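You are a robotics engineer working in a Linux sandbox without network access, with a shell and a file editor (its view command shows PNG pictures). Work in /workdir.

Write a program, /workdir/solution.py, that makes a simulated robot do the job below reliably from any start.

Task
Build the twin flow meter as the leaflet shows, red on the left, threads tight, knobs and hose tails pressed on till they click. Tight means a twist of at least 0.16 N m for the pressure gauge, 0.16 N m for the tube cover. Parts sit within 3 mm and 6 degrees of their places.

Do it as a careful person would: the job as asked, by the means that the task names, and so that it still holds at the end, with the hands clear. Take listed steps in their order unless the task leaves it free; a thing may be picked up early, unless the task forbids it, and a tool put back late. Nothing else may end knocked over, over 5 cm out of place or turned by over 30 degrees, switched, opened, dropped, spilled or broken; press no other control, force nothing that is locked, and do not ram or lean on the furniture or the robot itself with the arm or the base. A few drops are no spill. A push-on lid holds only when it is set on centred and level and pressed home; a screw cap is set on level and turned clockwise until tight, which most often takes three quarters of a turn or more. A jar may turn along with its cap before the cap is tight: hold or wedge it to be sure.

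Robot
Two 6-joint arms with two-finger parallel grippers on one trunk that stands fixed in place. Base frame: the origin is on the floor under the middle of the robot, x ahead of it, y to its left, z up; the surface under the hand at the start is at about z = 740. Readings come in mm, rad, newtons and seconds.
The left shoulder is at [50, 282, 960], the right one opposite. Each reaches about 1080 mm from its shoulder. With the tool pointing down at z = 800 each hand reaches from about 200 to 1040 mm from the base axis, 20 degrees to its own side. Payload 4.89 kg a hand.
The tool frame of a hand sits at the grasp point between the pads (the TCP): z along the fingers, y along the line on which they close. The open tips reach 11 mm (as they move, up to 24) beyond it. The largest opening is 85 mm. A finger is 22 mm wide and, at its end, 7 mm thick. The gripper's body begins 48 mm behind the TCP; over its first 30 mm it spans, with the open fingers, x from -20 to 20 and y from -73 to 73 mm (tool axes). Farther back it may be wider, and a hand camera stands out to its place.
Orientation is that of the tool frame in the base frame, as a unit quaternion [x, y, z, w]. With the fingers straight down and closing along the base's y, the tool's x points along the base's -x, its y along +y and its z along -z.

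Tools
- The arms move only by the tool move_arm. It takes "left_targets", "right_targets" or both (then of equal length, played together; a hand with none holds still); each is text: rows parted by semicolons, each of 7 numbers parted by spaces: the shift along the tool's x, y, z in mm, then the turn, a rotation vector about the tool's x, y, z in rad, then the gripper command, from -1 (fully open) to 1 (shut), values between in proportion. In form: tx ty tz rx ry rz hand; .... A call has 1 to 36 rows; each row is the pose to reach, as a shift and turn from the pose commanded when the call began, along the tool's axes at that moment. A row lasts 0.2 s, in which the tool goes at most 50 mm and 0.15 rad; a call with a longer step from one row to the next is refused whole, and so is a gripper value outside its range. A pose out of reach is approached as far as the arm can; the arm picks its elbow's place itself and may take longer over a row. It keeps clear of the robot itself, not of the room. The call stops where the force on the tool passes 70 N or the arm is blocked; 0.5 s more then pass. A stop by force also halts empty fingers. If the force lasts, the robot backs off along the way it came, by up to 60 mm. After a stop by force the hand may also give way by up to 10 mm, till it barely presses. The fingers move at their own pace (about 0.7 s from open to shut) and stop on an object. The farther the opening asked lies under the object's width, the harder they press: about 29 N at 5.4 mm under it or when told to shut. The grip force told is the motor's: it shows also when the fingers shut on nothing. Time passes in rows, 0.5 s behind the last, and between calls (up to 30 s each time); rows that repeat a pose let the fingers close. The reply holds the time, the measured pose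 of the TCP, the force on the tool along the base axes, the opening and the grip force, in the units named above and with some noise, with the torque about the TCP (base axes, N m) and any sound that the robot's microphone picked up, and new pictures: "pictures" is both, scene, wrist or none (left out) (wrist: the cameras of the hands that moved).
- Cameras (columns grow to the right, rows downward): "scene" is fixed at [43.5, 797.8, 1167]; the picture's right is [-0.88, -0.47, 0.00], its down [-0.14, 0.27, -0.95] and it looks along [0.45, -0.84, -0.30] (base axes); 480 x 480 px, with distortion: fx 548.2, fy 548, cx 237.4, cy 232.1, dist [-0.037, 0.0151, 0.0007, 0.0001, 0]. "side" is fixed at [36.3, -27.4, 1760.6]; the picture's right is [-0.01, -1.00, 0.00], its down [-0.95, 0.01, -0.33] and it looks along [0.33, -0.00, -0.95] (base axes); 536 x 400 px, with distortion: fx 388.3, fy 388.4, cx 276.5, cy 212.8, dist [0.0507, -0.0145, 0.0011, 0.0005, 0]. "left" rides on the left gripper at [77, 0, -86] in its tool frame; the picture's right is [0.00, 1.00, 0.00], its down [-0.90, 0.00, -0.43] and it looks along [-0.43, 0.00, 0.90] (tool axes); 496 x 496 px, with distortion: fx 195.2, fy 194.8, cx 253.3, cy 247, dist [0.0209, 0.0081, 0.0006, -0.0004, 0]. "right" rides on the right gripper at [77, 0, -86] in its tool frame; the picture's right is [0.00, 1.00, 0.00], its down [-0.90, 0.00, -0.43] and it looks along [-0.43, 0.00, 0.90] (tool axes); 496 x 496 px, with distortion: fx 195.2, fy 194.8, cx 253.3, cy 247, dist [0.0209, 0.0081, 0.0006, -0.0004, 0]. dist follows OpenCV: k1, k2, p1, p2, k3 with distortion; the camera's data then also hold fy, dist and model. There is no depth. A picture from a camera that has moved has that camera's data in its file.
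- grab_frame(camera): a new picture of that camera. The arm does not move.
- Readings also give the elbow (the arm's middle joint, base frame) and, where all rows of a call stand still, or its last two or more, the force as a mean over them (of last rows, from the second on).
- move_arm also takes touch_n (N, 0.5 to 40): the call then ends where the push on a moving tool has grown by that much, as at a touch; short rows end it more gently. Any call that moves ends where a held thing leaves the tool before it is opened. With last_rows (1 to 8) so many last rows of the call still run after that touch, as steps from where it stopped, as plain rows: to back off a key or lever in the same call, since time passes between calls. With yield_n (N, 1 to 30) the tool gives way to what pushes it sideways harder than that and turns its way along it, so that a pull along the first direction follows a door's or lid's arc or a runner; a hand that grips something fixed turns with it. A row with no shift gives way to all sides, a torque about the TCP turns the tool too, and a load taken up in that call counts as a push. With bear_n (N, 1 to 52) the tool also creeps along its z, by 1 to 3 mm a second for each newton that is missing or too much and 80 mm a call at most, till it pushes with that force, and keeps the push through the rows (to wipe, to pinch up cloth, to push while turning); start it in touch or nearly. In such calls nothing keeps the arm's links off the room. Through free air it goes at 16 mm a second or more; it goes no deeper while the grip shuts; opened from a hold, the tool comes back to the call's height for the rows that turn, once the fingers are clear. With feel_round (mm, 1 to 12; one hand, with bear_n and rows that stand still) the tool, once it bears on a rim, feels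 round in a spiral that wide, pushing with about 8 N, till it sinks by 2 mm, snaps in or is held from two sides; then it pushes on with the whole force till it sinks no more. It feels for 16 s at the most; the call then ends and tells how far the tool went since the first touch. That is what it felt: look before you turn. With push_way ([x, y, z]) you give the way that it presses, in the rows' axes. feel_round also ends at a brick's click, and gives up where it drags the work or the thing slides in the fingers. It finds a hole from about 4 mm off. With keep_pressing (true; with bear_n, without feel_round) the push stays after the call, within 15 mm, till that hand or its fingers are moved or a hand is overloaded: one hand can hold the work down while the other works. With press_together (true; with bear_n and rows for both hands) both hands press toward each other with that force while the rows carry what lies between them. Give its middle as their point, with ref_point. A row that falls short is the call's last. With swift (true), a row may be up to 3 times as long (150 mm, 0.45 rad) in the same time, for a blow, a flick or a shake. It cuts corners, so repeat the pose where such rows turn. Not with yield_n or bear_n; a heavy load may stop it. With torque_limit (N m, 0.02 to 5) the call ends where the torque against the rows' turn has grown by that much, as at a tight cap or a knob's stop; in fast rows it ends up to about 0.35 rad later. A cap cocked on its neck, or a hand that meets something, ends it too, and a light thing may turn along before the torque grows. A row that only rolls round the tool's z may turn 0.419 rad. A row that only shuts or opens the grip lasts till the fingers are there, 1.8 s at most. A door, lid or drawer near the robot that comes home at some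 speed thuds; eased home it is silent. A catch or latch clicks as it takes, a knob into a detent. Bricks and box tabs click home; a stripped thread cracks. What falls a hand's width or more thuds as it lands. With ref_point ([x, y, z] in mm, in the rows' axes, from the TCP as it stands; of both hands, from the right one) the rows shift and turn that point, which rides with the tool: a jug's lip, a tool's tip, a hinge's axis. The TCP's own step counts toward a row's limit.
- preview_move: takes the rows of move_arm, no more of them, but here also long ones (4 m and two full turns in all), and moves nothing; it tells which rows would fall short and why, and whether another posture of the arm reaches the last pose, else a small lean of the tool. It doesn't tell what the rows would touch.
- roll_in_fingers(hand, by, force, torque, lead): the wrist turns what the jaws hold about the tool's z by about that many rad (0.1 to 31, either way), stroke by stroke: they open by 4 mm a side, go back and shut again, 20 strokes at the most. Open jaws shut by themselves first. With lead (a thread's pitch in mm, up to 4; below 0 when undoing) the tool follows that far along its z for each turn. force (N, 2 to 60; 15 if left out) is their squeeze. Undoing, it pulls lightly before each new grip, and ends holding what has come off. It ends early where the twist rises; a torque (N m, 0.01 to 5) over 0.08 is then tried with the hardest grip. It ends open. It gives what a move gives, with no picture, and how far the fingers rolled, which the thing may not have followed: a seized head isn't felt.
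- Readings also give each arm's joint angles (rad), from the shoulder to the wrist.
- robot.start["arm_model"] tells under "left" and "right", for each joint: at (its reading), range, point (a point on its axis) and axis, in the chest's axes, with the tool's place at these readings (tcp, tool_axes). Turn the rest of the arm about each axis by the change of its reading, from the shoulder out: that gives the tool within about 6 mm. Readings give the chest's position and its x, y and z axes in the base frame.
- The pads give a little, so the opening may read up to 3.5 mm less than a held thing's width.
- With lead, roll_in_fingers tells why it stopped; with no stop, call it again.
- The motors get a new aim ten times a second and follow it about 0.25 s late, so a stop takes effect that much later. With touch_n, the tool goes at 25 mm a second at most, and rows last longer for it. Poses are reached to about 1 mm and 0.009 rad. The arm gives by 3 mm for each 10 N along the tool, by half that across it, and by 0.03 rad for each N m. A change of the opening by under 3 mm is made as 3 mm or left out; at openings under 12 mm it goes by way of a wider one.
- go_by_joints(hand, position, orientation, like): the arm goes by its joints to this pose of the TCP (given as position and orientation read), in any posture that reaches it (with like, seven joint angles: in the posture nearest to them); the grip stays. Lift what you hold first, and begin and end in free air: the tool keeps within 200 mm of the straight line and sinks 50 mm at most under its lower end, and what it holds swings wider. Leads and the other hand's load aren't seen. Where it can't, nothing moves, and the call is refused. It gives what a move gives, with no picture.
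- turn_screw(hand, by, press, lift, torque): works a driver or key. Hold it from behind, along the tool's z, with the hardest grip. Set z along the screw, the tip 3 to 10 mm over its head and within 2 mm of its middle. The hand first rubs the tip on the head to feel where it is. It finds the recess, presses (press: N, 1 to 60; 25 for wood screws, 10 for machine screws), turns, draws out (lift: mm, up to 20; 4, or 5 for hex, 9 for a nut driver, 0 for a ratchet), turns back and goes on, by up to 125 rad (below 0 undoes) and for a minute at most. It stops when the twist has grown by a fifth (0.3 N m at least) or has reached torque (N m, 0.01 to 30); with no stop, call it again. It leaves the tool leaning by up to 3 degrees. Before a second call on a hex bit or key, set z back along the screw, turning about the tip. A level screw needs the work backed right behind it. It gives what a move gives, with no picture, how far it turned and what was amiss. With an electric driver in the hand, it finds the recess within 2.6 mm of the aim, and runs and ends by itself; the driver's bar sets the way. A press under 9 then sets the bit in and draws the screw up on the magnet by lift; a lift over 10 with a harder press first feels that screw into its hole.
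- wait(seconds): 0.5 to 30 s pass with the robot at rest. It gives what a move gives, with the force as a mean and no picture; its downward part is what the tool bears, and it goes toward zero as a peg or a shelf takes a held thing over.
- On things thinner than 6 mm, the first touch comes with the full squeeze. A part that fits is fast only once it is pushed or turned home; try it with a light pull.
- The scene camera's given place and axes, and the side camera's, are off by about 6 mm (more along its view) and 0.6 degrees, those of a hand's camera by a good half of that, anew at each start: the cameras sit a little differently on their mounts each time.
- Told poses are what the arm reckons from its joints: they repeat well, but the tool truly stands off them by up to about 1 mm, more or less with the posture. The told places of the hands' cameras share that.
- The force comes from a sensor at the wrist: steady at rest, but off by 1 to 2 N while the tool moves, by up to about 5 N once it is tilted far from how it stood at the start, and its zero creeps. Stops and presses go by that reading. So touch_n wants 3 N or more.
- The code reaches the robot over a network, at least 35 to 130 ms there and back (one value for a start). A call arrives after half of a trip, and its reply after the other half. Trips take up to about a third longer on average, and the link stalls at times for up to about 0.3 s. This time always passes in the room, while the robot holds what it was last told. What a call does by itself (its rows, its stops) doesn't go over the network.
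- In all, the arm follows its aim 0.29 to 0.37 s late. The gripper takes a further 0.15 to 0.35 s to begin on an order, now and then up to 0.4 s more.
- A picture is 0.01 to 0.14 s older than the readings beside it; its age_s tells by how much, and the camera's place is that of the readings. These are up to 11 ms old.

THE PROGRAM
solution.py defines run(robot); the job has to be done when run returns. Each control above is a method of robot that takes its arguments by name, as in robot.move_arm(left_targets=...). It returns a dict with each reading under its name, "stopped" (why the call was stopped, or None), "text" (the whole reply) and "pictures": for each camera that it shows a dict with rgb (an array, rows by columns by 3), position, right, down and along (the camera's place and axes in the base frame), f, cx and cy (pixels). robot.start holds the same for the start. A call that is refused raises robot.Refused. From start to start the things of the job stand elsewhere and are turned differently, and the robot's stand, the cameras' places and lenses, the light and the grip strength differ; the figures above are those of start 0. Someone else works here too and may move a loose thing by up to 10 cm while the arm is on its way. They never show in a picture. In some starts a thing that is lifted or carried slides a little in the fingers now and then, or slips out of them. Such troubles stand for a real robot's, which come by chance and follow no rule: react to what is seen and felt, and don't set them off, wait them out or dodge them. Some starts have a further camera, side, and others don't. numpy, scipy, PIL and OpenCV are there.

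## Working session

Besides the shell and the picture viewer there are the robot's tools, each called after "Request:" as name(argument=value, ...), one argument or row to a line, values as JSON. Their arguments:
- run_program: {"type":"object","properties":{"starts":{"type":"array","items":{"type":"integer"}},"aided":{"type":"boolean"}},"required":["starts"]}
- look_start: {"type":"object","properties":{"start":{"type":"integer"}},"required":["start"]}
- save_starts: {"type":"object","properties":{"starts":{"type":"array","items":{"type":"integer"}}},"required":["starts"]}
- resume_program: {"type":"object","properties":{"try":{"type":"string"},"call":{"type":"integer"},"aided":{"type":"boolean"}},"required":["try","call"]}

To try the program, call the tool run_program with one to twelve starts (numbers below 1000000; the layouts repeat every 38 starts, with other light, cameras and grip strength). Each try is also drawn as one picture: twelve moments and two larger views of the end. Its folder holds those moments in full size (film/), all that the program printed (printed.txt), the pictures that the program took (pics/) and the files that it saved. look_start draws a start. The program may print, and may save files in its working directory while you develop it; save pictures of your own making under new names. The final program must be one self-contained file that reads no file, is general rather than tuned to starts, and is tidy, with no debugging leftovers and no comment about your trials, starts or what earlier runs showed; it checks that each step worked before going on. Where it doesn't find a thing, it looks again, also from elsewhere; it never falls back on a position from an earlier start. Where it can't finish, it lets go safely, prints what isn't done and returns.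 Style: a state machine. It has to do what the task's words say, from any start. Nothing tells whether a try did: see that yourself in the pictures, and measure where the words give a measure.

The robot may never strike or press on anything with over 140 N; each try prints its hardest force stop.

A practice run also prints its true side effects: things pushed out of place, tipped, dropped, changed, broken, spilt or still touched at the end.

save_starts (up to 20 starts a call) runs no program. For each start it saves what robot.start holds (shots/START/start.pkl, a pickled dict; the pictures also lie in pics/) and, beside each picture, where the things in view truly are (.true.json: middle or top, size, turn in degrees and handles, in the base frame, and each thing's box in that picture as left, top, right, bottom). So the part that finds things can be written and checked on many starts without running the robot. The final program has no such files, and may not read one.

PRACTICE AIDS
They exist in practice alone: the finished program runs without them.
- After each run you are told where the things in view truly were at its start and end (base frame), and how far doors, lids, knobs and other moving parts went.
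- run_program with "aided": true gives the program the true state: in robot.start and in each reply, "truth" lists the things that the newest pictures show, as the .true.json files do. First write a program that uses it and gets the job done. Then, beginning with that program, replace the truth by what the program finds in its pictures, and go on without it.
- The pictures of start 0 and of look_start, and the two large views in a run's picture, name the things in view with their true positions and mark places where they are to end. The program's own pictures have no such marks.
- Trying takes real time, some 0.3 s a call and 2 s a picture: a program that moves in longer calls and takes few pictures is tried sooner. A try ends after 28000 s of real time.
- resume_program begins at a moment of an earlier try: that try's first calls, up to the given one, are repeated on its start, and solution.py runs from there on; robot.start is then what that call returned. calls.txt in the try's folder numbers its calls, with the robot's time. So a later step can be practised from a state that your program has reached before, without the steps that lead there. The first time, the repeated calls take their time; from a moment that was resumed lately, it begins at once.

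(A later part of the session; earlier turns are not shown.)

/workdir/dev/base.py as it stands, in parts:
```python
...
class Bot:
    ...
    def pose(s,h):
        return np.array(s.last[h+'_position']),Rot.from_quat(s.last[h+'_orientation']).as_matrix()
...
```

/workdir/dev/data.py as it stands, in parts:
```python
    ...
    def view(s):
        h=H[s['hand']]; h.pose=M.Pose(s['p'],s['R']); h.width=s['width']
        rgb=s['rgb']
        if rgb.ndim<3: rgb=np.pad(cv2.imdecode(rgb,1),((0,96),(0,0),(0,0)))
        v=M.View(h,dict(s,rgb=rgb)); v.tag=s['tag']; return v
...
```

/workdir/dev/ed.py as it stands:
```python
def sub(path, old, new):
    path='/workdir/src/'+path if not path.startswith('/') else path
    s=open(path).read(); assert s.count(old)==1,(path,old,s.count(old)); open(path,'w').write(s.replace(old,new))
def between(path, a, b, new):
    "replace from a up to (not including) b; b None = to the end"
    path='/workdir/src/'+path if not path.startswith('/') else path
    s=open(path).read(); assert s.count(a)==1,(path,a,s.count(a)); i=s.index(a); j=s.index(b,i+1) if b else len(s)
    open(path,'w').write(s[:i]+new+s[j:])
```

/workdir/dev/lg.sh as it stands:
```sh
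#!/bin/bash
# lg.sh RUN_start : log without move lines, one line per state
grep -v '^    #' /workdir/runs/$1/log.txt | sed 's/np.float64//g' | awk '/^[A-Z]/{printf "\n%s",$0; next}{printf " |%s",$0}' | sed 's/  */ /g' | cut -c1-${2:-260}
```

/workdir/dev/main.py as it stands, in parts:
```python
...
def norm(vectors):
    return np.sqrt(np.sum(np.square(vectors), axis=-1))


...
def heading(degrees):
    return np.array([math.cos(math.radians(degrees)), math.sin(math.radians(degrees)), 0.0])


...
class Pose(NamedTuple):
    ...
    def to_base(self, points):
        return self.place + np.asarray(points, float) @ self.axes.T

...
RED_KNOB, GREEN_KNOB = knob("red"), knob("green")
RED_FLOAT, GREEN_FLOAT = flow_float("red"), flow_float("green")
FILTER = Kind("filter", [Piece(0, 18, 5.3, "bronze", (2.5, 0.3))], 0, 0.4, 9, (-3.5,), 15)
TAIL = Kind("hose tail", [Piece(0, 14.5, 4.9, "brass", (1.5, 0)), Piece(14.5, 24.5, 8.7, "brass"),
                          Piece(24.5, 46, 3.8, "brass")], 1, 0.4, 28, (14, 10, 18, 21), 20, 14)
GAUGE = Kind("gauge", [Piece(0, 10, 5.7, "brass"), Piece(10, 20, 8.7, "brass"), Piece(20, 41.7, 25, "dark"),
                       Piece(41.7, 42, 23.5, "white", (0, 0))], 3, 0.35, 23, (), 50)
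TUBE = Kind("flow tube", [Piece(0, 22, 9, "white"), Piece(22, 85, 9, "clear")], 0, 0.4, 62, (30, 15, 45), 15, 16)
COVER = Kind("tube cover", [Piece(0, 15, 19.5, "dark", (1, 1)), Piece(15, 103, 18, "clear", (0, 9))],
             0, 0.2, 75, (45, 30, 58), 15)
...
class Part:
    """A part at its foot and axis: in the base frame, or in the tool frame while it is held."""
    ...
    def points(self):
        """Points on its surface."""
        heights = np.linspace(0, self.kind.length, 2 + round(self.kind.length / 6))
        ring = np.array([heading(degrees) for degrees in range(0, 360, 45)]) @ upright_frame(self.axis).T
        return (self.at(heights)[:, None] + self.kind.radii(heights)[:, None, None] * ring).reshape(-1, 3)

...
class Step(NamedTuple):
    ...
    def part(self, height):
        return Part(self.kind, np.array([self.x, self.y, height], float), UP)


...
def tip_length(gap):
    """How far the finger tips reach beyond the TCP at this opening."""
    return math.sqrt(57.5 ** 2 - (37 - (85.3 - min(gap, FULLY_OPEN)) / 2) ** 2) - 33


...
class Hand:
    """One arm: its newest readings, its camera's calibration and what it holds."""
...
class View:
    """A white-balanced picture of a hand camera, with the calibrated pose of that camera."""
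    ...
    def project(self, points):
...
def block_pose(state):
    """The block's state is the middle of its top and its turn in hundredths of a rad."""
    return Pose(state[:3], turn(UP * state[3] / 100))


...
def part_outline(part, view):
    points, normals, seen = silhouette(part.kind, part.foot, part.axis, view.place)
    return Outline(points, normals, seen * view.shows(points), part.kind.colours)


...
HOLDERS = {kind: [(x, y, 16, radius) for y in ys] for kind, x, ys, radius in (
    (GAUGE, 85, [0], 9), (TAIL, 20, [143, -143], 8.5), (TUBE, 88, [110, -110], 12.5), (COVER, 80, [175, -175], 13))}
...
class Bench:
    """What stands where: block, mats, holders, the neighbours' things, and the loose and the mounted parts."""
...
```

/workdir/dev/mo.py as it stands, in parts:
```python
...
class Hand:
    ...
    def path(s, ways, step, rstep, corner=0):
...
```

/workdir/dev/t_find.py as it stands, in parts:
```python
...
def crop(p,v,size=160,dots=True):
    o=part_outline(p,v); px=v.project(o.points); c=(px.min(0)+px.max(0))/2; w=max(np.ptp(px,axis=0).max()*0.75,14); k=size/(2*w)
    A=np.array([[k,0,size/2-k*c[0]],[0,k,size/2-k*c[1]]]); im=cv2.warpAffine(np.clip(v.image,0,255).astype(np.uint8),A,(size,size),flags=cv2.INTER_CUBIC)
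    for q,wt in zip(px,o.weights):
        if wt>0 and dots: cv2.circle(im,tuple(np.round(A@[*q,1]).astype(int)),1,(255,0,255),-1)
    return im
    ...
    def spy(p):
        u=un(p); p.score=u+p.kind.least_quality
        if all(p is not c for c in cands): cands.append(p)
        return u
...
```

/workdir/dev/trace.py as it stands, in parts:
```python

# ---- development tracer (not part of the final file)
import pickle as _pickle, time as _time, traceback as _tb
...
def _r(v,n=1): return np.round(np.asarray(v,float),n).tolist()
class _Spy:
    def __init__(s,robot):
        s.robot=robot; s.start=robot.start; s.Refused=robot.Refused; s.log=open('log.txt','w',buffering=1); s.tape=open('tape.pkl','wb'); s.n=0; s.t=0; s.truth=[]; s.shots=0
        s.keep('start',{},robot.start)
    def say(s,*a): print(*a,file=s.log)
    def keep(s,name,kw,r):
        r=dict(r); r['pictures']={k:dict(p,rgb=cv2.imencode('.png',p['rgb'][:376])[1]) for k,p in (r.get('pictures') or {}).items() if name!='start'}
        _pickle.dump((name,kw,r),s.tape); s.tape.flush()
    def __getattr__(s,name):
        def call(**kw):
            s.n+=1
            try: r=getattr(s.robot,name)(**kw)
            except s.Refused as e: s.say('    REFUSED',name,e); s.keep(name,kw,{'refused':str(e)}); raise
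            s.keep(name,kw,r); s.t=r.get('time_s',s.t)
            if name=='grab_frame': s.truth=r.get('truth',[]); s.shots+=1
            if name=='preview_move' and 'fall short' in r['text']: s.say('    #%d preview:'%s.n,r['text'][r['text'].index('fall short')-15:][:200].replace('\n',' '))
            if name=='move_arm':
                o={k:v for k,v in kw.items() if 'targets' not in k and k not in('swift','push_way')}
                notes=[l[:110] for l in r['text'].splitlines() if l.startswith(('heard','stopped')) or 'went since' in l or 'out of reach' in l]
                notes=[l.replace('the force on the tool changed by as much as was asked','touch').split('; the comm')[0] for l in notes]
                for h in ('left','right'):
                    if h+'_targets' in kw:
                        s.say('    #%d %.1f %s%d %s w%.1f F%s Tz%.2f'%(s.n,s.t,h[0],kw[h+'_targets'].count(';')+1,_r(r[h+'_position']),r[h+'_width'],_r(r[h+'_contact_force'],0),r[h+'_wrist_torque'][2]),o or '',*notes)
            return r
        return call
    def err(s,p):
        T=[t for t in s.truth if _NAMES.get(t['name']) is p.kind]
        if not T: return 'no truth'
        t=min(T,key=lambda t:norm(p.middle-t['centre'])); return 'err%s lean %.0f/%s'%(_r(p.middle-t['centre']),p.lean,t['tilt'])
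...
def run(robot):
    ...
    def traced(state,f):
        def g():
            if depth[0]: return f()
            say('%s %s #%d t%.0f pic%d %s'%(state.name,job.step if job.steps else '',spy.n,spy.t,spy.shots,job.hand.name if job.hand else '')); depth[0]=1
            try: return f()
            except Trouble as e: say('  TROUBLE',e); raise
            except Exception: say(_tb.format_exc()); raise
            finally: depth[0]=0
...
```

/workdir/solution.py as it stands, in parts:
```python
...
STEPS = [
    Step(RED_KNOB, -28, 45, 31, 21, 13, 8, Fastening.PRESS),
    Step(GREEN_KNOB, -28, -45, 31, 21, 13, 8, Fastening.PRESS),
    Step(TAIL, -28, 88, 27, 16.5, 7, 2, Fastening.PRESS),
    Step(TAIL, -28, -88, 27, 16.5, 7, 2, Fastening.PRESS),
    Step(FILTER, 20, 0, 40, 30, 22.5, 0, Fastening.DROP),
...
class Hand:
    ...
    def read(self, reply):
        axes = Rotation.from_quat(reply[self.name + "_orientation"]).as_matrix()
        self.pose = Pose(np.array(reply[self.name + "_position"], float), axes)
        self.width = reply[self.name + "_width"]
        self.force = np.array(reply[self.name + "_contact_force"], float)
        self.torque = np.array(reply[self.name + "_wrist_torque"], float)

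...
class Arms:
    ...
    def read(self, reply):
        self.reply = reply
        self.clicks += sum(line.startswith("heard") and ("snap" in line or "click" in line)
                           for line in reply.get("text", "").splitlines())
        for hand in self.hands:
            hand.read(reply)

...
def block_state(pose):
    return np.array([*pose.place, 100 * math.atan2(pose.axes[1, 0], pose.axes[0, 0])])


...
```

```bash
cd /workdir && grep -n -A9 '^PICK right hose tail' runs/012_start1/log.txt | grep -v "^.*FIND\|SURVEY" | cut -c1-170 | head -50; grep -n -A32 '^PICK gauge' runs/012_start6/log.txt | cut -c1-200
```

```text
137:PICK right hose tail #137 t171 pic41 right
138-    #138 172.2 r1 [400.5, -55.9, 813.1] w27.2 F[-0.0, 0.0, 0.0] Tz-0.02 
139-    #139 174.6 r8 [400.9, -55.9, 783.6] w27.2 F[0.0, 0.0, 1.0] Tz-0.02 {'touch_n': 4.0} stopped in row 8 (right hand): touch
140-  TROUBLE the fingers met something on the way in
141-RECOVER right hose tail #139 t175 pic41 right
142-    #140 176.2 r4 [400.8, -55.9, 828.5] w27.2 F[0.0, 0.0, -0.0] Tz-0.04 
144-    #141 179.0 l10 [429.9, 150.0, 1049.4] w85.3 F[-0.0, 0.0, 0.0] Tz0.01 
145-    #141 179.0 r10 [429.3, -150.2, 1050.4] w85.3 F[0.0, 0.0, -0.0] Tz-0.02 
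--
181:PICK right hose tail #190 t227 pic70 right
182-    #191 228.6 r1 [401.0, -55.6, 813.2] w27.6 F[-0.0, -0.0, 1.0] Tz-0.02 
183-    #192 231.0 r8 [401.0, -55.8, 783.7] w27.6 F[-0.0, 1.0, 1.0] Tz-0.02 {'touch_n': 4.0} stopped in row 8 (right hand): touch
184-  TROUBLE the fingers met something on the way in
185-RECOVER right hose tail #192 t231 pic70 right
186-    #193 232.3 r3 [401.1, -56.1, 828.8] w27.6 F[-0.0, 0.0, 0.0] Tz-0.04 
188-    #194 235.6 l8 [430.0, 151.0, 1049.8] w85.3 F[-0.0, 0.0, 0.0] Tz0.02 
189-    #194 235.6 r8 [429.9, -151.0, 1049.9] w85.3 F[-1.0, 0.0, 0.0] Tz-0.04 
--
217:PICK right hose tail #231 t270 pic91 left
218-    #232 271.9 l1 [400.8, -55.0, 812.9] w23.2 F[-0.0, -0.0, 0.0] Tz0.01 
219-    #233 274.3 l8 [401.2, -54.5, 783.5] w23.2 F[-0.0, 0.0, 2.0] Tz0.02 {'touch_n': 4.0} stopped in row 8 (left hand): touch
220-  TROUBLE the fingers met something on the way in
221-RECOVER right hose tail #233 t274 pic91 left
222-    #234 275.8 l3 [401.2, -54.5, 828.2] w23.2 F[-0.0, 0.0, -0.0] Tz-0.02 
224-    #235 278.2 l8 [430.2, 149.2, 1050.4] w85.3 F[0.0, -1.0, 0.0] Tz0.00 
225-    #235 278.2 r8 [429.2, -150.2, 1049.3] w85.3 F[0.0, -0.0, 1.0] Tz-0.03 
--
253:PICK right hose tail #272 t316 pic112 left
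254-    #273 317.4 l1 [401.3, -54.3, 813.4] w23.2 F[-0.0, 0.0, 0.0] Tz0.01 
255-    #274 319.9 l8 [401.0, -54.1, 783.4] w23.2 F[-0.0, 0.0, 1.0] Tz0.01 {'touch_n': 4.0} stopped in row 8 (left hand): touch
256-  TROUBLE the fingers met something on the way in
257-RECOVER right hose tail #274 t320 pic112 left
258-    #275 321.3 l3 [401.5, -54.0, 828.3] w23.2 F[-0.0, 0.0, -0.0] Tz-0.01 
260-    #276 324.1 l10 [430.8, 149.8, 1050.4] w85.3 F[-0.0, -0.0, -0.0] Tz0.00 
261-    #276 324.1 r10 [430.8, -149.3, 1050.2] w85.3 F[-0.0, -0.0, 0.0] Tz-0.03 
--
297:PICK right hose tail #325 t376 pic141 right
298-    #326 377.1 r1 [387.5, -60.7, 811.5] w23.2 F[-1.0, 0.0, 1.0] Tz-0.04 
299-    #327 379.3 r7 [395.6, -57.1, 778.6] w23.2 F[-0.0, 0.0, 1.0] Tz-0.06 {'touch_n': 4.0}
300-    #328 380.7 r1 [395.9, -57.0, 779.9] w17.2 F[0.0, 1.0, 3.0] Tz-0.08 
301-    #329 382.1 r3 [395.3, -57.4, 808.5] w16.8 F[-0.0, 0.0, -0.0] Tz-0.07 
302-HAND_OVER right hose tail #329 t382 pic141 right
303-    #330 384.3 r7 [429.2, -0.6, 934.5] w16.8 F[-1.0, -1.0, -0.0] Tz-0.22 
304-  load q0.48 moved [0.1, 0.9, -1.1] prior err[-0.9, 0.2, -0.4] lean 45/45 fit err[-1.8, 0.4, -0.9] lean 49/45
305-    #332 385.4 r1 [429.2, 0.1, 934.7] w16.8 F[-2.0, -1.0, -0.0] Tz-0.28 
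306-    #333 387.6 l7 [427.6, 107.7, 1012.6] w17.6 F[-2.0, 1.0, 1.0] Tz0.25 
214:PICK gauge #206 t278 pic53 right
215-    #207 279.3 r1 [425.0, -56.2, 836.8] w60.3 F[-2.0, 0.0, 1.0] Tz0.08 
216-    #208 282.2 r11 [426.9, -71.7, 786.7] w60.3 F[-2.0, 0.0, 2.0] Tz0.08 {'touch_n': 4.0}
217-    #209 284.4 r1 [426.4, -71.1, 786.4] w49.1 F[-4.0, 2.0, 1.0] Tz0.01 
218-    #210 285.7 r3 [426.4, -71.8, 816.8] w49.1 F[-2.0, 0.0, 0.0] Tz0.05 
219-SEAT gauge #210 t286 pic53 right
220-    #212 288.4 r9 [338.2, -103.4, 867.6] w49.1 F[2.0, -1.0, -2.0] Tz0.18 
221-  block [319.9, -98.3, 785.3, 0.2] q0.74
222-  load q0.71 moved [3.8, 0.8, 5.0] prior err[-0.4, -0.5, 0.2] lean 0/2 fit err[1.1, 2.0, -2.4] lean 8/2
223-SEAT gauge #213 t288 pic54 right
224-    #215 291.1 r9 [293.6, -101.8, 846.4] w49.1 F[2.0, -0.0, 0.0] Tz0.06 
225-    #216 293.4 r10 [294.3, -101.4, 829.6] w49.1 F[2.0, -0.0, 1.0] Tz0.09 {'touch_n': 4.0} stopped in row 8 (right hand): touch
226-    #218 295.6 r7 [342.3, -102.7, 869.6] w49.1 F[2.0, -0.0, 0.0] Tz0.11 
227-  block [319.8, -97.8, 785.3, 0.6] q0.88
228-  load q0.71 moved [1.7, 0.7, 0.7] prior err[-1.4, 2.2, -0.7] lean 0/5 fit err[-1.2, 3.1, -0.7] lean 4/5
229-    #220 296.7 r1 [341.4, -101.1, 865.0] w49.1 F[1.0, -0.0, 0.0] Tz0.04 
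230-    #221 298.1 r6 [341.1, -101.1, 859.0] w49.1 F[2.0, 0.0, 1.0] Tz0.06 {'touch_n': 4.0} stopped in row 5 (right hand): touch
231-    #222 313.6 r2 [339.1, -97.1, 855.5] w49.1 F[1.0, -1.0, 1.0] Tz0.01 {'bear_n': 8, 'feel_round': 4} the right tool went since the first touch: [-2.0, 3.7, -3.6] stopped in row 2 (right hand): it
232-RELEASE gauge #222 t314 pic55 right
233-    #223 314.9 r1 [339.1, -97.1, 855.4] w61.1 F[2.0, 0.0, 1.0] Tz0.05 
234-    #224 316.2 r3 [338.9, -97.1, 890.8] w61.1 F[2.0, -0.0, 0.0] Tz0.02 
235-CHECK gauge #224 t316 pic55 right
236-    #225 317.5 r3 [339.8, -97.8, 891.7] w85.3 F[-1.0, 0.0, 1.0] Tz-0.02 
237-  block [320.1, -97.6, 785.3, 0.7] q0.94
238-  checked [23.5, 0.04] [([18.9, -1.4, 9.7], 0)]
239-REGRASP gauge #226 t318 pic56 right
240-    #227 320.8 r12 [340.2, -97.3, 884.3] w61.9 F[-1.0, -0.0, 0.0] Tz0.00 
241-    #228 322.9 r7 [340.2, -97.0, 853.0] w61.9 F[-0.0, 0.0, 0.0] Tz0.00 {'touch_n': 4.0}
242-SCREW gauge #228 t323 pic56 right
243-    #229 324.6 r1 [340.2, -97.0, 853.1] w0.0 F[-0.0, 0.0, 1.0] Tz0.00 
244-    #230 326.4 r1 [340.2, -97.0, 853.1] w60.1 F[-1.0, 0.0, 1.0] Tz0.00 
245-  TROUBLE the fingers did not shut on the gauge
246-RECOVER gauge #230 t326 pic56 right
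```

```bash
cd /workdir && cat > dev/tape.py <<'EOF'
"""Load a run's tape: list of (name, kwargs, reply) with pictures decoded lazily."""
import pickle, cv2, numpy as np, sys
sys.path.insert(0,'/workdir/dev')
def load(run):
    out=[]
    with open(f'/workdir/runs/{run}/tape.pkl','rb') as f:
        while True:
            try: out.append(pickle.load(f))
            except (EOFError,pickle.UnpicklingError): break
    return out
def rgb(p):
    im=cv2.imdecode(p['rgb'],1); full=np.zeros((496,496,3),np.uint8); full[:len(im)]=im; return full
def decoded(r):
    r=dict(r); r['pictures']={k:dict(p,rgb=rgb(p)) for k,p in (r.get('pictures') or {}).items()}; return r
def sheet(run, calls, name='/tmp/s.png', crop=None, scale=1, cols=3):
    T=load(run) if isinstance(run,str) else run; ims=[]
    for c in calls:
        for p in T[c][2]['pictures'].values():
            im=rgb(p)[:376,:,::-1]
            if crop: im=im[crop[1]:crop[3],crop[0]:crop[2]]
            im=cv2.resize(im,None,fx=scale,fy=scale,interpolation=cv2.INTER_CUBIC).copy(); cv2.putText(im,str(c),(3,14),0,.5,(255,0,255),1); ims.append(im)
    while len(ims)%cols and len(ims)>cols: ims.append(ims[0]*0)
    cv2.imwrite(name,np.vstack([np.hstack(ims[i:i+cols]) for i in range(0,len(ims),cols)]))
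def shots(T,a,b): return [i for i in range(a,min(b,len(T))) if T[i][0]=='grab_frame']
EOF
python3 -c "
import sys; sys.path.insert(0,'dev')
from tape import *
T=load('012_start1'); s=shots(T,128,138); print(s); sheet(T,s,crop=(130,100,380,330),scale=2)
for t in T[s[-1]][2]['truth']: print(t['name'],t['centre'],t['size'],t.get('tilt'),t.get('yaw',t.get('turn')))
"
```

```text
[131, 134, 136]
sintered filter [279.0, 148.0, 749.0] [11.0, 11.0, 18.0] 0 -150.0
flow tube [498.0, 210.0, 792.0] [18.0, 18.0, 85.0] 0 -90.0
red float [295.0, 55.0, 759.0] [10.0, 10.0, 18.0] 0 -91.0
flow tube [498.0, -10.0, 792.0] [18.0, 18.0, 85.0] 0 -90.0
green float [457.0, 405.0, 759.0] [10.0, 10.0, 18.0] 0 -134.0
pressure gauge [498.0, 47.0, 771.0] [50.0, 50.0, 42.0] 0 -42.0
tube cover [490.0, 275.0, 801.0] [39.0, 39.0, 103.0] 0 -90.0
red valve knob [342.0, 145.0, 803.0] [27.0, 27.0, 18.0] 0 179.0
hose tail [342.0, 188.0, 811.0] [16.0, 19.0, 46.0] 0 142.0
tube cover [490.0, -75.0, 801.0] [39.0, 39.0, 103.0] 0 -90.0
green valve knob [342.0, 55.0, 803.0] [27.0, 27.0, 18.0] 0 155.0
hose tail [398.0, -48.0, 758.0] [16.0, 19.0, 46.0] 90 112.0
new drive roll [440.0, -161.0, 757.0] [39.0, 40.0, 14.0] 0 -56.0
new drive roll [350.0, -161.0, 757.0] [39.0, 40.0, 14.0] 0 -73.0
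flow meter block [380.0, 100.0, 783.0] [210.0, 115.0, 66.0] 0 -90.0
rusty drive roll [373.0, -273.0, 815.0] [39.0, 40.0, 14.0] 0 -90.0
```

View /tmp/s.png

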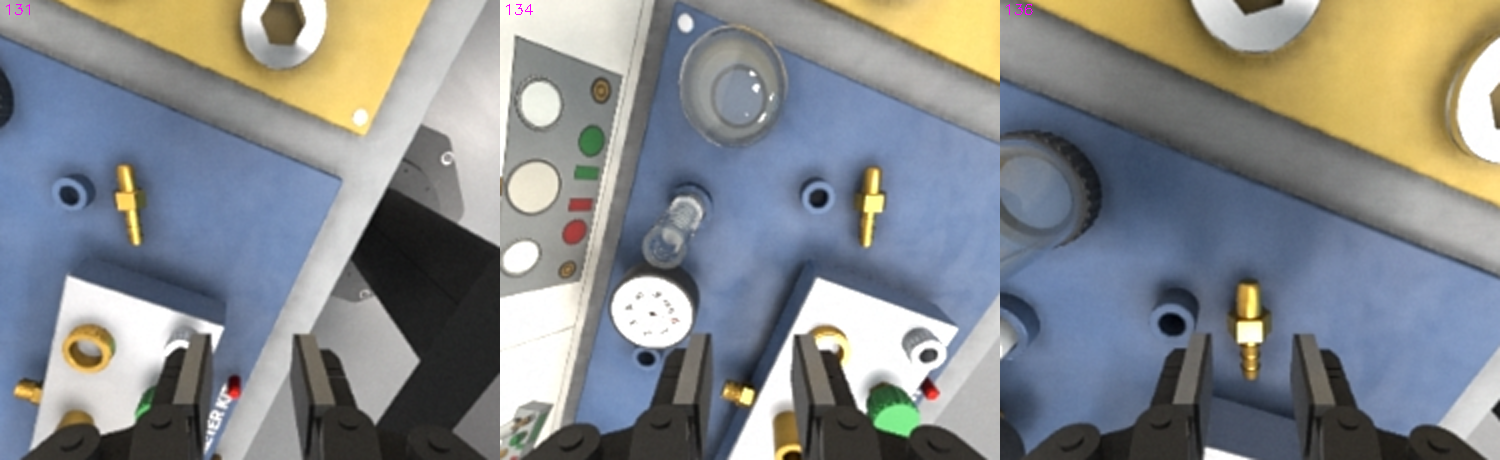

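```bash
cd /workdir && for s in 0 1 6 7; do echo == $s; awk '/^[A-Z]/{st=$1" "$2" "$3" "$4} /^  load/{print st, $0}' runs/012_start$s/log.txt | sed 's/  */ /g; s/#[0-9]*//' | cut -c1-150; done; python3 -c "
import sys; sys.path.insert(0,'dev')
from tape import *
T=load('012_start6'); print(T[222][2]['text'][:900])"
```

```text
== 0
SEAT left red knob load q0.81 moved [0.2, -0.5, -0.1] prior err[0.0, 0.0, -0.3] lean 0/0 fit err[-0.2, -0.4, -0.2] lean 0/0
SEAT right green knob load q0.69 moved [0.2, -0.5, -0.0] prior err[-0.1, -0.1, 0.3] lean 0/0 fit err[0.2, -0.5, 0.3] lean 0/0
HAND_OVER left hose tail load q0.50 moved [0.7, -0.6, -0.0] prior err[0.0, 0.9, 1.4] lean 45/45 fit err[0.7, 0.4, 0.9] lean 45/45
SEAT left hose tail load q0.31 moved [0.2, -0.3, -0.0] prior err[-0.1, 0.2, 0.9] lean 0/0 fit err[-0.4, -0.0, 0.9] lean 0/0
HAND_OVER right hose tail load q0.68 moved [-0.4, 0.3, -0.2] prior err[-0.2, -0.2, -0.6] lean 45/45 fit err[0.1, -0.5, -0.8] lean 45/45
SEAT right hose tail load q0.44 moved [-0.1, -0.4, 0.0] prior err[-0.2, -0.2, -0.5] lean 0/1 fit err[-0.4, -0.6, -0.5] lean 0/1
SEAT filter  t246 load q0.65 moved [-1.0, -0.3, 0.4] prior err[-0.8, -0.4, -0.6] lean 0/0 fit err[-1.2, -0.7, -0.8] lean 4/0
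SEAT gauge  t270 load q0.64 moved [1.3, -0.0, 0.1] prior err[-0.3, -0.7, -0.8] lean 0/1 fit err[-0.3, -0.7, -1.0] lean 3/1
SEAT left flow tube load q0.29 moved [-5.7, -0.2, -0.2] prior err[-1.3, -0.2, -0.3] lean 0/0 fit err[0.7, 1.5, -0.2] lean 4/0
SEAT left flow tube load q0.25 moved [-0.8, 0.1, -0.1] prior err[2.1, 0.0, -0.8] lean 0/4 fit err[2.9, 0.3, -0.8] lean 1/4
SEAT left flow tube load q0.47 moved [5.0, -0.3, 0.3] prior err[2.1, 0.8, -1.2] lean 0/5 fit err[0.3, -0.0, -1.3] lean 4/5
SEAT right flow tube load q0.42 moved [-0.1, -0.1, -0.0] prior err[-0.0, -0.7, -0.4] lean 0/1 fit err[0.1, -0.6, -0.4] lean 0/1
SEAT left red float load q0.56 moved [-1.0, -0.0, -0.0] prior err[-0.5, -0.6, 0.1] lean 0/1 fit err[-0.9, -0.7, 0.1] lean 4/1
SEAT right green float load q0.35 moved [0.1, -0.3, 0.0] prior err[-0.4, -0.5, -0.6] lean 0/1 fit err[-0.6, -0.3, -0.7] lean 0/1
SEAT left tube cover load q0.60 moved [-4.5, 0.3, 5.9] prior err[0.4, 0.9, -6.2] lean 0/1 fit err[0.0, -0.3, -12.2] lean 4/1
SEAT left tube cover load q0.58 moved [-0.1, -0.0, 9.0] prior err[0.4, 0.6, -1.9] lean 0/6 fit err[0.6, 0.8, -10.9] lean 1/6
SEAT left tube cover load q0.53 moved [-0.3, 0.1, 0.1] prior err[1.0, 1.1, -11.6] lean 0/5 fit err[1.2, 1.1, -11.7] lean 0/5
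HAND_OVER right tube cover load q0.62 moved [0.2, -0.1, 0.5] prior err[-0.9, -0.1, 0.9] lean 45/44 fit err[-0.9, -0.0, 0.6] lean 44/44
SEAT right tube cover load q0.41 moved [-0.8, -1.3, 2.9] prior err[0.1, 0.5, 0.3] lean 0/1 fit err[1.5, -0.4, -2.6] lean 0/1
SEAT right tube cover load q0.59 moved [1.0, -0.3, -0.1] prior err[1.1, -0.8, -0.3] lean 0/0 fit err[0.7, -1.2, -0.3] lean 1/0
SEAT right tube cover load q0.47 moved [0.6, -0.1, -0.0] prior err[1.2, -0.8, -0.5] lean 1/1 fit err[0.9, -0.9, -0.5] lean 0/1
== 1
SEAT left red knob load q0.66 moved [0.2, 0.2, -0.1] prior err[0.3, 0.2, 1.1] lean 0/3 fit err[0.5, -0.0, 1.1] lean 0/3
SEAT right green knob load q0.61 moved [0.5, 0.8, -0.0] prior err[0.1, 0.1, 0.6] lean 0/3 fit err[-0.3, -0.7, 0.6] lean 0/3
HAND_OVER left hose tail load q0.52 moved [-0.2, -0.0, 3.0] prior err[-0.4, 1.9, 0.9] lean 45/45 fit err[-0.4, -0.4, -1.0] lean 45/45
SEAT left hose tail load q0.34 moved [0.8, 0.7, 0.1] prior err[0.1, -0.5, 0.3] lean 0/0 fit err[-1.0, -0.6, 0.2] lean 0/0
HAND_OVER right hose tail load q0.48 moved [0.1, 0.9, -1.1] prior err[-0.9, 0.2, -0.4] lean 45/45 fit err[-1.8, 0.4, -0.9] lean 49/45
SEAT right hose tail load q0.39 moved [-0.1, 0.1, -0.0] prior err[-1.3, 1.2, -0.5] lean 0/1 fit err[-1.2, 1.3, -0.5] lean 0/1
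SEAT filter  t423 load q0.61 moved [0.8, 0.0, -0.1] prior err[-0.1, 0.4, -1.1] lean 0/1 fit err[-0.3, 0.5, -1.0] lean 4/1
SEAT gauge  t447 load q0.75 moved [1.6, 0.0, -0.1] prior err[-0.6, 0.8, -0.7] lean 0/1 fit err[-0.7, 1.1, -0.7] lean 4/1
SEAT left flow tube load q0.37 moved [-0.2, 0.2, -0.0] prior err[-0.9, 1.2, -0.9] lean 0/0 fit err[-1.1, 1.4, -0.9] lean 0/0
SEAT right flow tube load q0.49 moved [0.0, 0.1, -0.0] prior err[-0.1, 1.5, -1.3] lean 0/1 fit err[-0.2, 1.6, -1.3] lean 0/1
SEAT left red float load q0.63 moved [-1.2, 0.4, -0.1] prior err[-0.5, 0.8, -0.8] lean 0/0 fit err[0.0, 1.4, -0.8] lean 4/0
SEAT right green float load q0.58 moved [-0.1, 0.4, 0.0] prior err[0.2, 0.8, -0.7] lean 0/0 fit err[0.1, 1.2, -0.7] lean 1/0
SEAT left tube cover load q0.57 moved [-0.0, -0.0, -0.1] prior err[-0.6, 1.5, -1.5] lean 0/1 fit err[-0.4, 1.8, -1.4] lean 1/1
SEAT left tube cover load q0.56 moved [0.3, -0.1, -0.0] prior err[0.0, 1.0, -1.2] lean 1/1 fit err[-0.0, 0.8, -1.2] lean 0/1
SEAT right tube cover load q0.36 moved [-0.6, 0.8, 0.0] prior err[0.0, -0.3, -1.1] lean 0/0 fit err[-0.7, 0.1, -1.1] lean 1/0
SEAT right tube cover load q0.36 moved [0.6, 0.5, 0.0] prior err[-1.2, 0.1, -0.6] lean 0/0 fit err[-1.8, -0.3, -0.7] lean 0/0
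== 6
SEAT left red knob load q0.73 moved [0.3, 0.6, 0.0] prior err[0.1, 1.1, 0.1] lean 0/5 fit err[0.8, 1.1, 0.0] lean 0/5
SEAT right green knob load q0.57 moved [-1.4, 0.2, -0.2] prior err[0.1, 0.1, -0.3] lean 0/0 fit err[0.2, -0.1, -0.1] lean 8/0
HAND_OVER left hose tail load q0.52 moved [-1.5, -0.0, -0.1] prior err[-0.1, -0.9, -0.9] lean 45/46 fit err[-0.1, 0.1, 0.3] lean 45/46
SEAT left hose tail load q0.28 moved [-2.6, -0.0, -0.1] prior err[0.0, -0.3, 0.4] lean 0/1 fit err[0.9, -0.8, 0.4] lean 4/1
HAND_OVER right hose tail load q0.45 moved [0.4, 0.5, 0.1] prior err[-0.1, 0.1, 0.4] lean 45/45 fit err[0.3, 0.3, 0.1] lean 45/45
SEAT right hose tail load q0.34 moved [-2.7, 0.4, -0.0] prior err[0.3, 0.2, 0.3] lean 0/0 fit err[1.3, 0.6, 0.3] lean 4/0
SEAT filter  t252 load q0.41 moved [-0.3, -0.1, -0.0] prior err[-0.9, 1.1, -0.5] lean 0/1 fit err[-0.8, 0.8, -0.4] lean 0/1
SEAT filter  t257 load q0.39 moved [0.2, 0.2, 0.0] prior err[-1.0, 0.6, -0.6] lean 0/1 fit err[-0.8, 0.8, -0.6] lean 0/1
SEAT gauge  t286 load q0.71 moved [3.8, 0.8, 5.0] prior err[-0.4, -0.5, 0.2] lean 0/2 fit err[1.1, 2.0, -2.4] lean 8/2
SEAT gauge  t288 load q0.71 moved [1.7, 0.7, 0.7] prior err[-1.4, 2.2, -0.7] lean 0/5 fit err[-1.2, 3.1, -0.7] lean 4/5
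== 7
SEAT left red knob load q0.78 moved [-1.3, 0.2, -0.2] prior err[0.9, 0.8, 0.2] lean 0/1 fit err[1.1, 1.5, 0.4] lean 4/1
SEAT right green knob load q0.76 moved [0.1, 0.1, -0.1] prior err[0.5, 1.0, -0.2] lean 1/1 fit err[0.4, 1.0, -0.1] lean 1/1
SEAT left hose tail load q0.34 moved [-1.9, 0.0, -0.0] prior err[0.1, -0.0, -0.2] lean 0/0 fit err[0.5, -0.1, -0.3] lean 4/0
HAND_OVER right hose tail load q0.41 moved [-0.2, -0.1, -0.0] prior err[0.5, 0.2, 0.0] lean 45/45 fit err[0.6, 0.3, 0.1] lean 45/45
SEAT right hose tail load q0.28 moved [0.4, 0.1, 0.1] prior err[-0.1, -0.3, 1.3] lean 0/0 fit err[-0.4, -0.0, 1.3] lean 0/0
SEAT filter  t376 load q0.48 moved [0.4, 0.2, 0.0] prior err[0.7, -0.6, -0.3] lean 0/0 fit err[0.6, -0.2, -0.3] lean 0/0
SEAT gauge  t398 load q0.77 moved [0.2, -0.0, 0.2] prior err[0.3, 0.2, -0.0] lean 0/0 fit err[0.5, -0.1, -0.2] lean 1/0
SEAT left flow tube load q0.51 moved [-0.4, -0.6, -0.0] prior err[-0.3, -0.0, -0.5] lean 0/0 fit err[0.4, -0.3, -0.5] lean 0/0
SEAT right flow tube load q0.50 moved [-0.6, -0.2, -0.0] prior err[0.8, 1.1, -0.5] lean 0/0 fit err[1.2, 1.5, -0.5] lean 0/0
SEAT left red float load q0.68 moved [-1.1, 1.2, 0.0] prior err[1.2, 0.1, -0.5] lean 0/1 fit err[1.6, 1.4, -0.6] lean 4/1
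SEAT right green float load q0.52 moved [-1.0, 0.6, -0.0] prior err[0.9, 0.1, -0.2] lean 0/0 fit err[1.4, 0.6, -0.2] lean 4/0
SEAT left tube cover load q0.52 moved [-0.5, 0.4, -0.1] prior err[0.7, 0.8, -0.6] lean 0/1 fit err[1.4, 1.2, -0.5] lean 1/1
SEAT left tube cover load q0.51 moved [-0.1, -0.2, -0.0] prior err[1.9, 0.7, -0.8] lean 0/0 fit err[1.9, 0.5, -0.8] lean 0/0
SEAT right tube cover load q0.47 moved [0.3, 0.2, 6.1] prior err[-0.3, -0.4, 0.2] lean 0/0 fit err[-0.1, 0.1, -6.0] lean 1/0
SEAT right tube cover load q0.54 moved [-0.8, 0.1, 3.0] prior err[0.3, 0.2, -1.1] lean 0/0 fit err[0.4, -0.2, -4.1] lean 1/0
SEAT right tube cover load q0.49 moved [-0.7, -0.1, 3.0] prior err[0.3, -0.4, -3.5] lean 0/1 fit err[0.2, -0.7, -6.5] lean 0/1
time_s: 313.6
left_position: [450.4, 599.3, 1000.8]
left_orientation: [-0.001, 1.0, 0.0, 0.001]
left_contact_force: [0.3, 0.2, 0.3]
left_mean force: [0.48, 0.42, 0.26]
left_wrist_torque: [-0.01, 0.04, -0.01]
left_width: 30.4
left_grip_force: 0.1
left_joint angles: [-0.749, -0.14, 0.0, 2.07, 1.932, 1.569, -0.747]
left_elbow: [21.0, 375.0, 1380.9]
right_position: [339.1, -97.1, 855.5]
right_orientation: [0.367, 0.916, 0.055, -0.156]
right_contact_force: [0.6, -1.0, 1.1]
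right_mean force: [1.69, 0.28, 7.55]
right_wrist_torque: [0.08, 0.16, 0.01]
right_width: 49.1
right_grip_force: 31.7
right_joint angles: [0.361, 0.098, 0.0, 2.278, 2.217, 1.279, 1.1]
right_elbow: [97.0, -399.0, 1383.0]
right joints allow a turn about the tool's z of: [1.92, -4.014]
the right tool went since the first touch: [-2.0, 3.7, -3.6]
chest position: [0.0, -0.2, 960.0]
chest axes: [[1.0, 0.0, 0.0], [0.0, 1.0, 0.0001]
```

```bash
cd /workdir && python3 - <<'EOF'
import sys; sys.path.insert(0,'dev')
from ed import *
sub('/workdir/dev/trace.py',"""        r=dict(r); r['pictures']={k:""","""        r=dict(r); j=s.__dict__.get('job')
        if name=='grab_frame' and j: r['snap']=_snap(j,s.state)
        r['pictures']={k:""")
sub('/workdir/dev/trace.py',"class _Spy:","""def _pp(p): return p and (p.kind.name,p.foot.copy(),p.axis.copy(),float(p.quality))
def _snap(j,state):
    b=j.bench
    return dict(state=state,step=len(STEPS)-len(j.steps),hands={h.name:(h.mount.copy(),_pp(h.load)) for h in j.arms.hands},block=b and block_state(b.block),mat=b and tuple(b.mat),
        loose=b and [_pp(p) for p in b.loose],part=_pp(j.part),entered=j.progress.entered,fastened=j.progress.fastened)
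class _Spy:""")
sub('/workdir/dev/trace.py',"s.shots=0\n","s.shots=0; s.state=None\n")
sub('/workdir/dev/trace.py',"depth[0]=1\n","depth[0]=1; spy.state=state.name\n")
EOF
cat > dev/replay.py <<'EOF'
"""replay.py RUN : runs the run's own program on its tape with the present tracer, and rewrites tape + log in /tmp/replay/RUN"""
import sys,os,re,types; sys.path.insert(0,'/workdir/dev')
from tape import *
run=sys.argv[1]; T=load(run); src=open(f'/workdir/runs/{run}/solution.py').read()
src=src[:src.index('# ---- development tracer')]+open('/workdir/dev/trace.py').read()
m=types.ModuleType('sol'); sys.modules['sol']=m; exec(compile(src,'sol','exec'),m.__dict__)
class Fake:
    class Refused(Exception): pass
    start=T[0][2]; n=0
    def __getattr__(s,name):
        def call(**kw):
            s.n+=1; nm,k,r=T[s.n]; assert nm==name,(s.n,nm,name)
            if 'refused' in r: raise s.Refused(r['refused'])
            return decoded(r)
        return call
os.makedirs(f'/tmp/replay/{run}',exist_ok=True); os.chdir(f'/tmp/replay/{run}'); m.run(Fake())
os.replace('tape.pkl',f'/workdir/runs/{run}/tape.pkl')
EOF
export OMP_NUM_THREADS=1 OPENBLAS_NUM_THREADS=1; mkdir -p /tmp/bak; for s in 0 1 6 7; do cp runs/012_start$s/tape.pkl /tmp/bak/t$s.pkl; done
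time (for s in 0 6; do python3 dev/replay.py 012_start$s 2>&1 | tail -1; done & for s in 1 7; do python3 dev/replay.py 012_start$s 2>&1 | tail -1; done; wait); python3 -c "
import sys; sys.path.insert(0,'dev')
from tape import *
T=load('012_start6'); print(T[222][2]['stopped'])"; bash dev/lg.sh 012_start7 170 | sed -n 16,52p
```

```text
The flow meter is built.
Not done: gauge, left flow tube, right flow tube, left red float, right green float, left tube cover, right tube cover
The flow meter is built.
The flow meter is built.
stopped in row 2 (right hand): it sank and bears again, or is held from two sides; the commanded pose is now the measured one
SEAT right green knob #83 t92 pic30 right | block [320.8, 0.4, 785.7, -0.4] q0.67 | load q0.76 moved [0.1, 0.1, -0.1] prior err[0.5, 1.0, -0.2] lean 1/1 fit err[0.4, 1.0,
PRESS right green knob #89 t105 pic31 right
RELEASE right green knob #90 t106 pic31 right
CHECK right green knob #92 t109 pic31 right | block [320.9, 0.9, 785.7, -0.2] q0.84 | checked [9.5, 0.7] [([-28.9, -45.9, 17.3], 0)]
CHOOSE left hose tail #94 t111 pic32 right | chose left SEAT c7 tilt0 w8+10 [59.0, 142.0, -11.0]
INSPECT left hose tail #96 t114 pic32 left | seen q0.70 err[0.5, -0.2, -0.3] lean 0/0 SEAT c6 tilt0 w8+10
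PICK left hose tail #105 t119 pic35 left
SEAT left hose tail #109 t125 pic35 left | block [319.9, -0.5, 785.7, -0.1] q0.80 | load q0.34 moved [-1.9, 0.0, -0.0] prior err[0.1, -0.0, -0.2] lean 0/0 fit err[0.5, -0
PRESS left hose tail #115 t139 pic36 left
RELEASE left hose tail #116 t141 pic36 left
CHECK left hose tail #118 t144 pic36 left | block [320.0, -0.5, 785.7, -0.2] q0.85 | checked [3.0, 0.63] [([-28.0, 88.5, 25.3], 0)]
CHOOSE right hose tail #120 t146 pic37 left | chose right MOVE c59 tilt0 w17+10 [33.0, -152.0, -27.0]
INSPECT right hose tail #122 t148 pic37 right | seen q0.68 err[1.5, 1.7, 0.4] lean 90/90 MOVE c58 tilt0 w17+10
PICK right hose tail #131 t154 pic40 right
SET_DOWN right hose tail #135 t160 pic40 right | TROUBLE stopped in row 4 (right hand): the held thing left the tool; the commanded pose is now the measured one
RECOVER right hose tail #137 t162 pic40 right
FIND_BLOCK right hose tail #139 t164 pic40 right
SURVEY right hose tail #148 t170 pic46 right
MAP right hose tail #181 t191 pic68 right | block [320.5, 1.0, 785.7, -0.2] found [('gauge', [125.0, -0.0, -11.0], 0, 0.73), ('tube cover', [119.0, 174.0, 16.0], 0, 0.33)
CHOOSE right hose tail #181 t191 pic68 right | chose right MOVE c91 tilt15 w8+6 [21.0, -127.0, -27.0]
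INSPECT right hose tail #183 t205 pic68 right | seen q0.60 err[1.3, 2.5, 0.4] lean 90/90 MOVE c90 tilt15 w8+6
PICK right hose tail #192 t210 pic71 right
SET_DOWN right hose tail #196 t217 pic71 right
CHOOSE right hose tail #201 t224 pic71 right | chose right PASS_ON c26 tilt0 w17+10 [-30.0, -164.0, -28.0]
INSPECT right hose tail #202 t224 pic71 right | seen q0.62 err[2.2, 0.7, -3.6] lean 83/90 MOVE c68 tilt8 w17+10
PICK right hose tail #211 t231 pic74 right
SET_DOWN right hose tail #215 t237 pic74 right
CHOOSE right hose tail #220 t245 pic74 right | chose right PASS_ON c40 tilt0 w17+10 [-9.0, -165.0, -31.0]
INSPECT right hose tail #221 t245 pic74 right | seen q0.61 err[2.7, 1.4, -3.8] lean 82/90 MOVE c68 tilt7 w17+10
PICK right hose tail #230 t251 pic77 right
SET_DOWN right hose tail #234 t257 pic77 right
CHOOSE right hose tail #239 t263 pic77 right | chose right PASS_ON c44 tilt0 w17+10 [-10.0, -166.0, -32.0]
INSPECT right hose tail #240 t263 pic77 right | seen q0.61 err[2.4, 1.5, -3.7] lean 82/90 MOVE c67 tilt7 w17+10
PICK right hose tail #249 t268 pic80 right
SET_DOWN right hose tail #253 t274 pic80 right
CHOOSE right hose tail #258 t281 pic80 right | chose right PASS_ON c39 tilt0 w17+10 [-9.0, -165.0, -31.0]
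INSPECT right hose tail #259 t281 pic80 right | seen q0.71 err[1.4, 0.8, 0.4] lean 90/90 PASS_ON c24 tilt0 w17+10
real	3m17.898s
user	4m28.972s
sys	0m3.859s
```

```bash
cd /workdir && cat > dev/snap.py <<'EOF'
"""Rebuild views / parts from a tape's snapshots with the present program."""
import sys; sys.path.insert(0,'/workdir/dev')
from tape import *
import main as M
from main import *
KINDS={k.name:k for k in (RED_KNOB,GREEN_KNOB,RED_FLOAT,GREEN_FLOAT,FILTER,TAIL,GAUGE,TUBE,COVER)}
TN={'pressure gauge':GAUGE,'tube cover':COVER,'red valve knob':RED_KNOB,'green valve knob':GREEN_KNOB,'flow tube':TUBE,'hose tail':TAIL,'sintered filter':FILTER,'red float':RED_FLOAT,'green float':GREEN_FLOAT}
def P(t): return t and Part(KINDS[t[0]],t[1].copy(),t[2].copy(),t[3])
def r1(v,n=1): return np.round(np.asarray(v,float),n).tolist()
def at(T,i,mount=None):
    "hand, view, snap, truth of the grab_frame call i"
    name,kw,r=T[i]; s=r['snap']; hn=kw['camera']; h=Hand(hn,1 if hn=='left' else -1)
    j=i
    while hn+'_position' not in T[j][2]: j-=1
    h.read(T[j][2]); h.mount=s['hands'][hn][0] if mount is None else mount; h.load=P(s['hands'][hn][1])
    return h,View(h,decoded(r)['pictures'][hn]),s,r.get('truth',[])
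def bench_of(s):
    b=Bench(block_pose(s['block']),Pose(*s['mat'])); b.loose=[P(p) for p in s['loose']]; b.mounted=[st.part(st.home) for st in STEPS[:s['step']]]; return b
def true_of(p,truth):
    L=[t for t in truth if TN.get(t['name']) is p.kind]
    return min(L,key=lambda t:norm(p.middle-t['centre'])) if L else None
def overlay(view,parts,centre,half=45,scale=4,text='',extra=None):
    c=view.project(np.array(centre,float)); x0,y0=np.round(c-half).astype(int)
    im=cv2.warpAffine(np.clip(view.image,0,255).astype(np.uint8),np.float32([[scale,0,-x0*scale+(scale-1)/2],[0,scale,-y0*scale+(scale-1)/2]]),(2*half*scale,)*2,flags=cv2.INTER_CUBIC)[:,:,::-1].copy()
    def dot(px,col):
        for u,v in px: cv2.circle(im,(int((u-x0)*scale+(scale-1)/2),int((v-y0)*scale+(scale-1)/2)),1,col,-1)
    for p,col in zip(parts,((255,0,255),(0,255,255),(255,255,0))):
        o=part_outline(p,view); dot(view.project(o.points[o.weights>0.05]),col)
    if extra is not None: dot(view.project(extra),(0,0,255))
    cv2.putText(im,text,(3,14),0,.45,(255,255,255),1); return im
def save(ims,cols=4,name='/tmp/s.png'):
    ims=list(ims)
    while len(ims)%cols and len(ims)>cols: ims.append(ims[0]*0)
    cv2.imwrite(name,np.vstack([np.hstack(ims[i:i+cols]) for i in range(0,len(ims),cols)]))
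EOF
export OMP_NUM_THREADS=1 OPENBLAS_NUM_THREADS=1; python3 - <<'EOF'
import sys; sys.path.insert(0,'dev')
from snap import *
ims=[]
T=load('012_start1')
for i in (131,136):
    h,v,s,tr=at(T,i); b=bench_of(s); x,y,hh,r=HOLDERS[TAIL][1]
    ring=np.array([heading(d) for d in range(0,360,20)])*r
    ex=b.mat.to_base(np.vstack([ring+(x,y,z) for z in (0,hh)]))
    ims.append(overlay(v,[P(s['part'])],b.mat.to_base((x-12,y,8)),half=45,extra=ex,text=str(i)))
T=load('012_start7')
for i in shots(T,202,211)[-3:]+shots(T,221,230)[-3:]:
    h,v,s,tr=at(T,i); j=shots(T,i+1,999); p=P(at(T,[k for k in j if T[k][2]['snap']['state']=='INSPECT' and k>i][0])[2]['part']) if 0 else P(s['part'])
    t=true_of(p,tr); ims.append(overlay(v,[p],t['centre'],text=f"{i} {t['centre']} {t.get('yaw',t.get('turn'))}"))
save(ims)
print(t)
EOF
```

```text
{'name': 'hose tail', 'centre': [309.0, -165.0, 758.0], 'size': [16.0, 19.0, 46.0], 'yaw': -90.0, 'tilt': 90, 'foot_top_z': [746.0, 771.0]}
```

View /tmp/s.png

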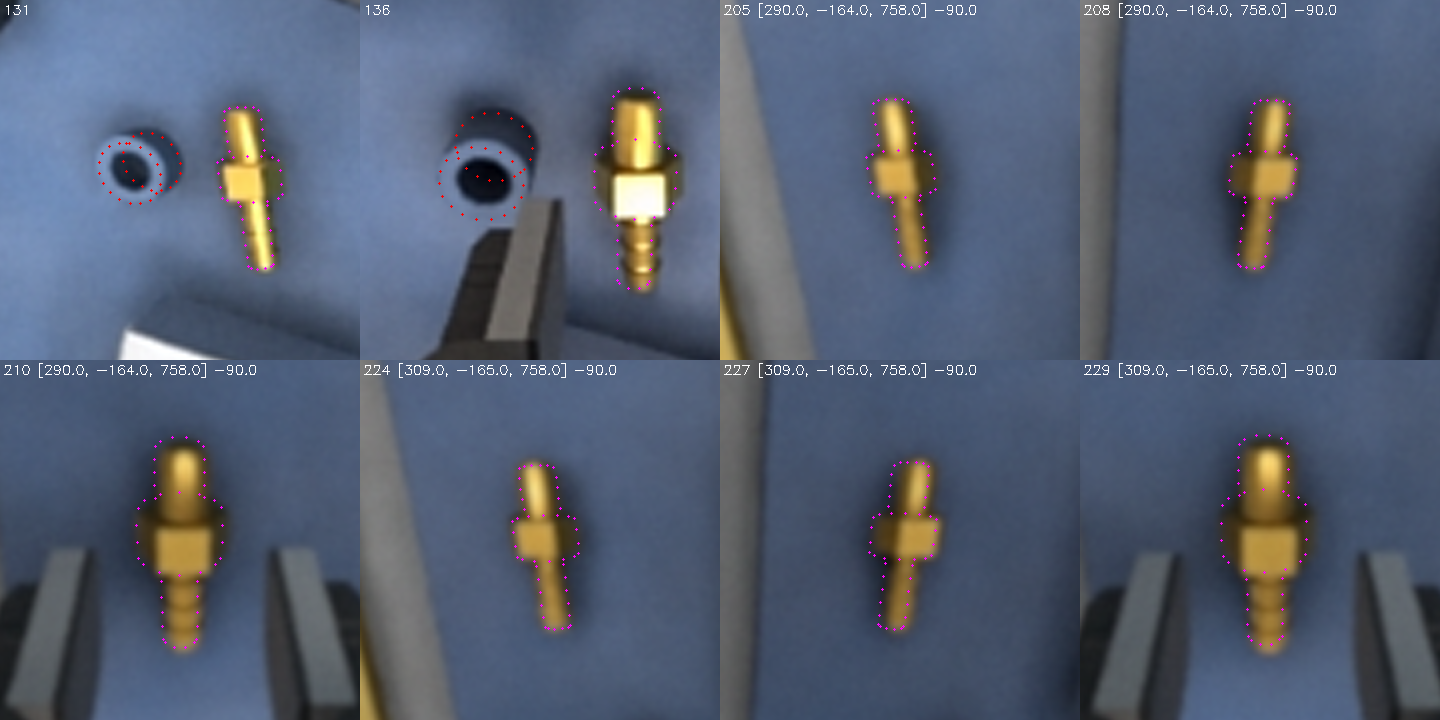

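```bash
cd /workdir && export OMP_NUM_THREADS=1 OPENBLAS_NUM_THREADS=1; python3 - <<'EOF'
import sys; sys.path.insert(0,'dev')
from snap import *
ims=[]
T=load('012_start1')
for i in (131,shots(T,0,10)[0],shots(T,120,128)[0]):
    h,v,s,tr=at(T,i); v.image=np.clip(v.image/255,0,1)**0.5*255
    half=h.width/2; end=tip_length(h.width); print(h.width)
    pts=[(11,-(half+t),end-d) for t in (0,7.5,10,12,14,16,20) for d in (0,5,10,15,20,25,30,35,40)]
    ims.append(overlay(v,[],h.pose.to_base((11,-half-8,end-25)),half=45,scale=6,extra=h.pose.to_base(pts),text=str(i)))
save(ims,3)
EOF
```

```text
27.2
85.3
7.1
```

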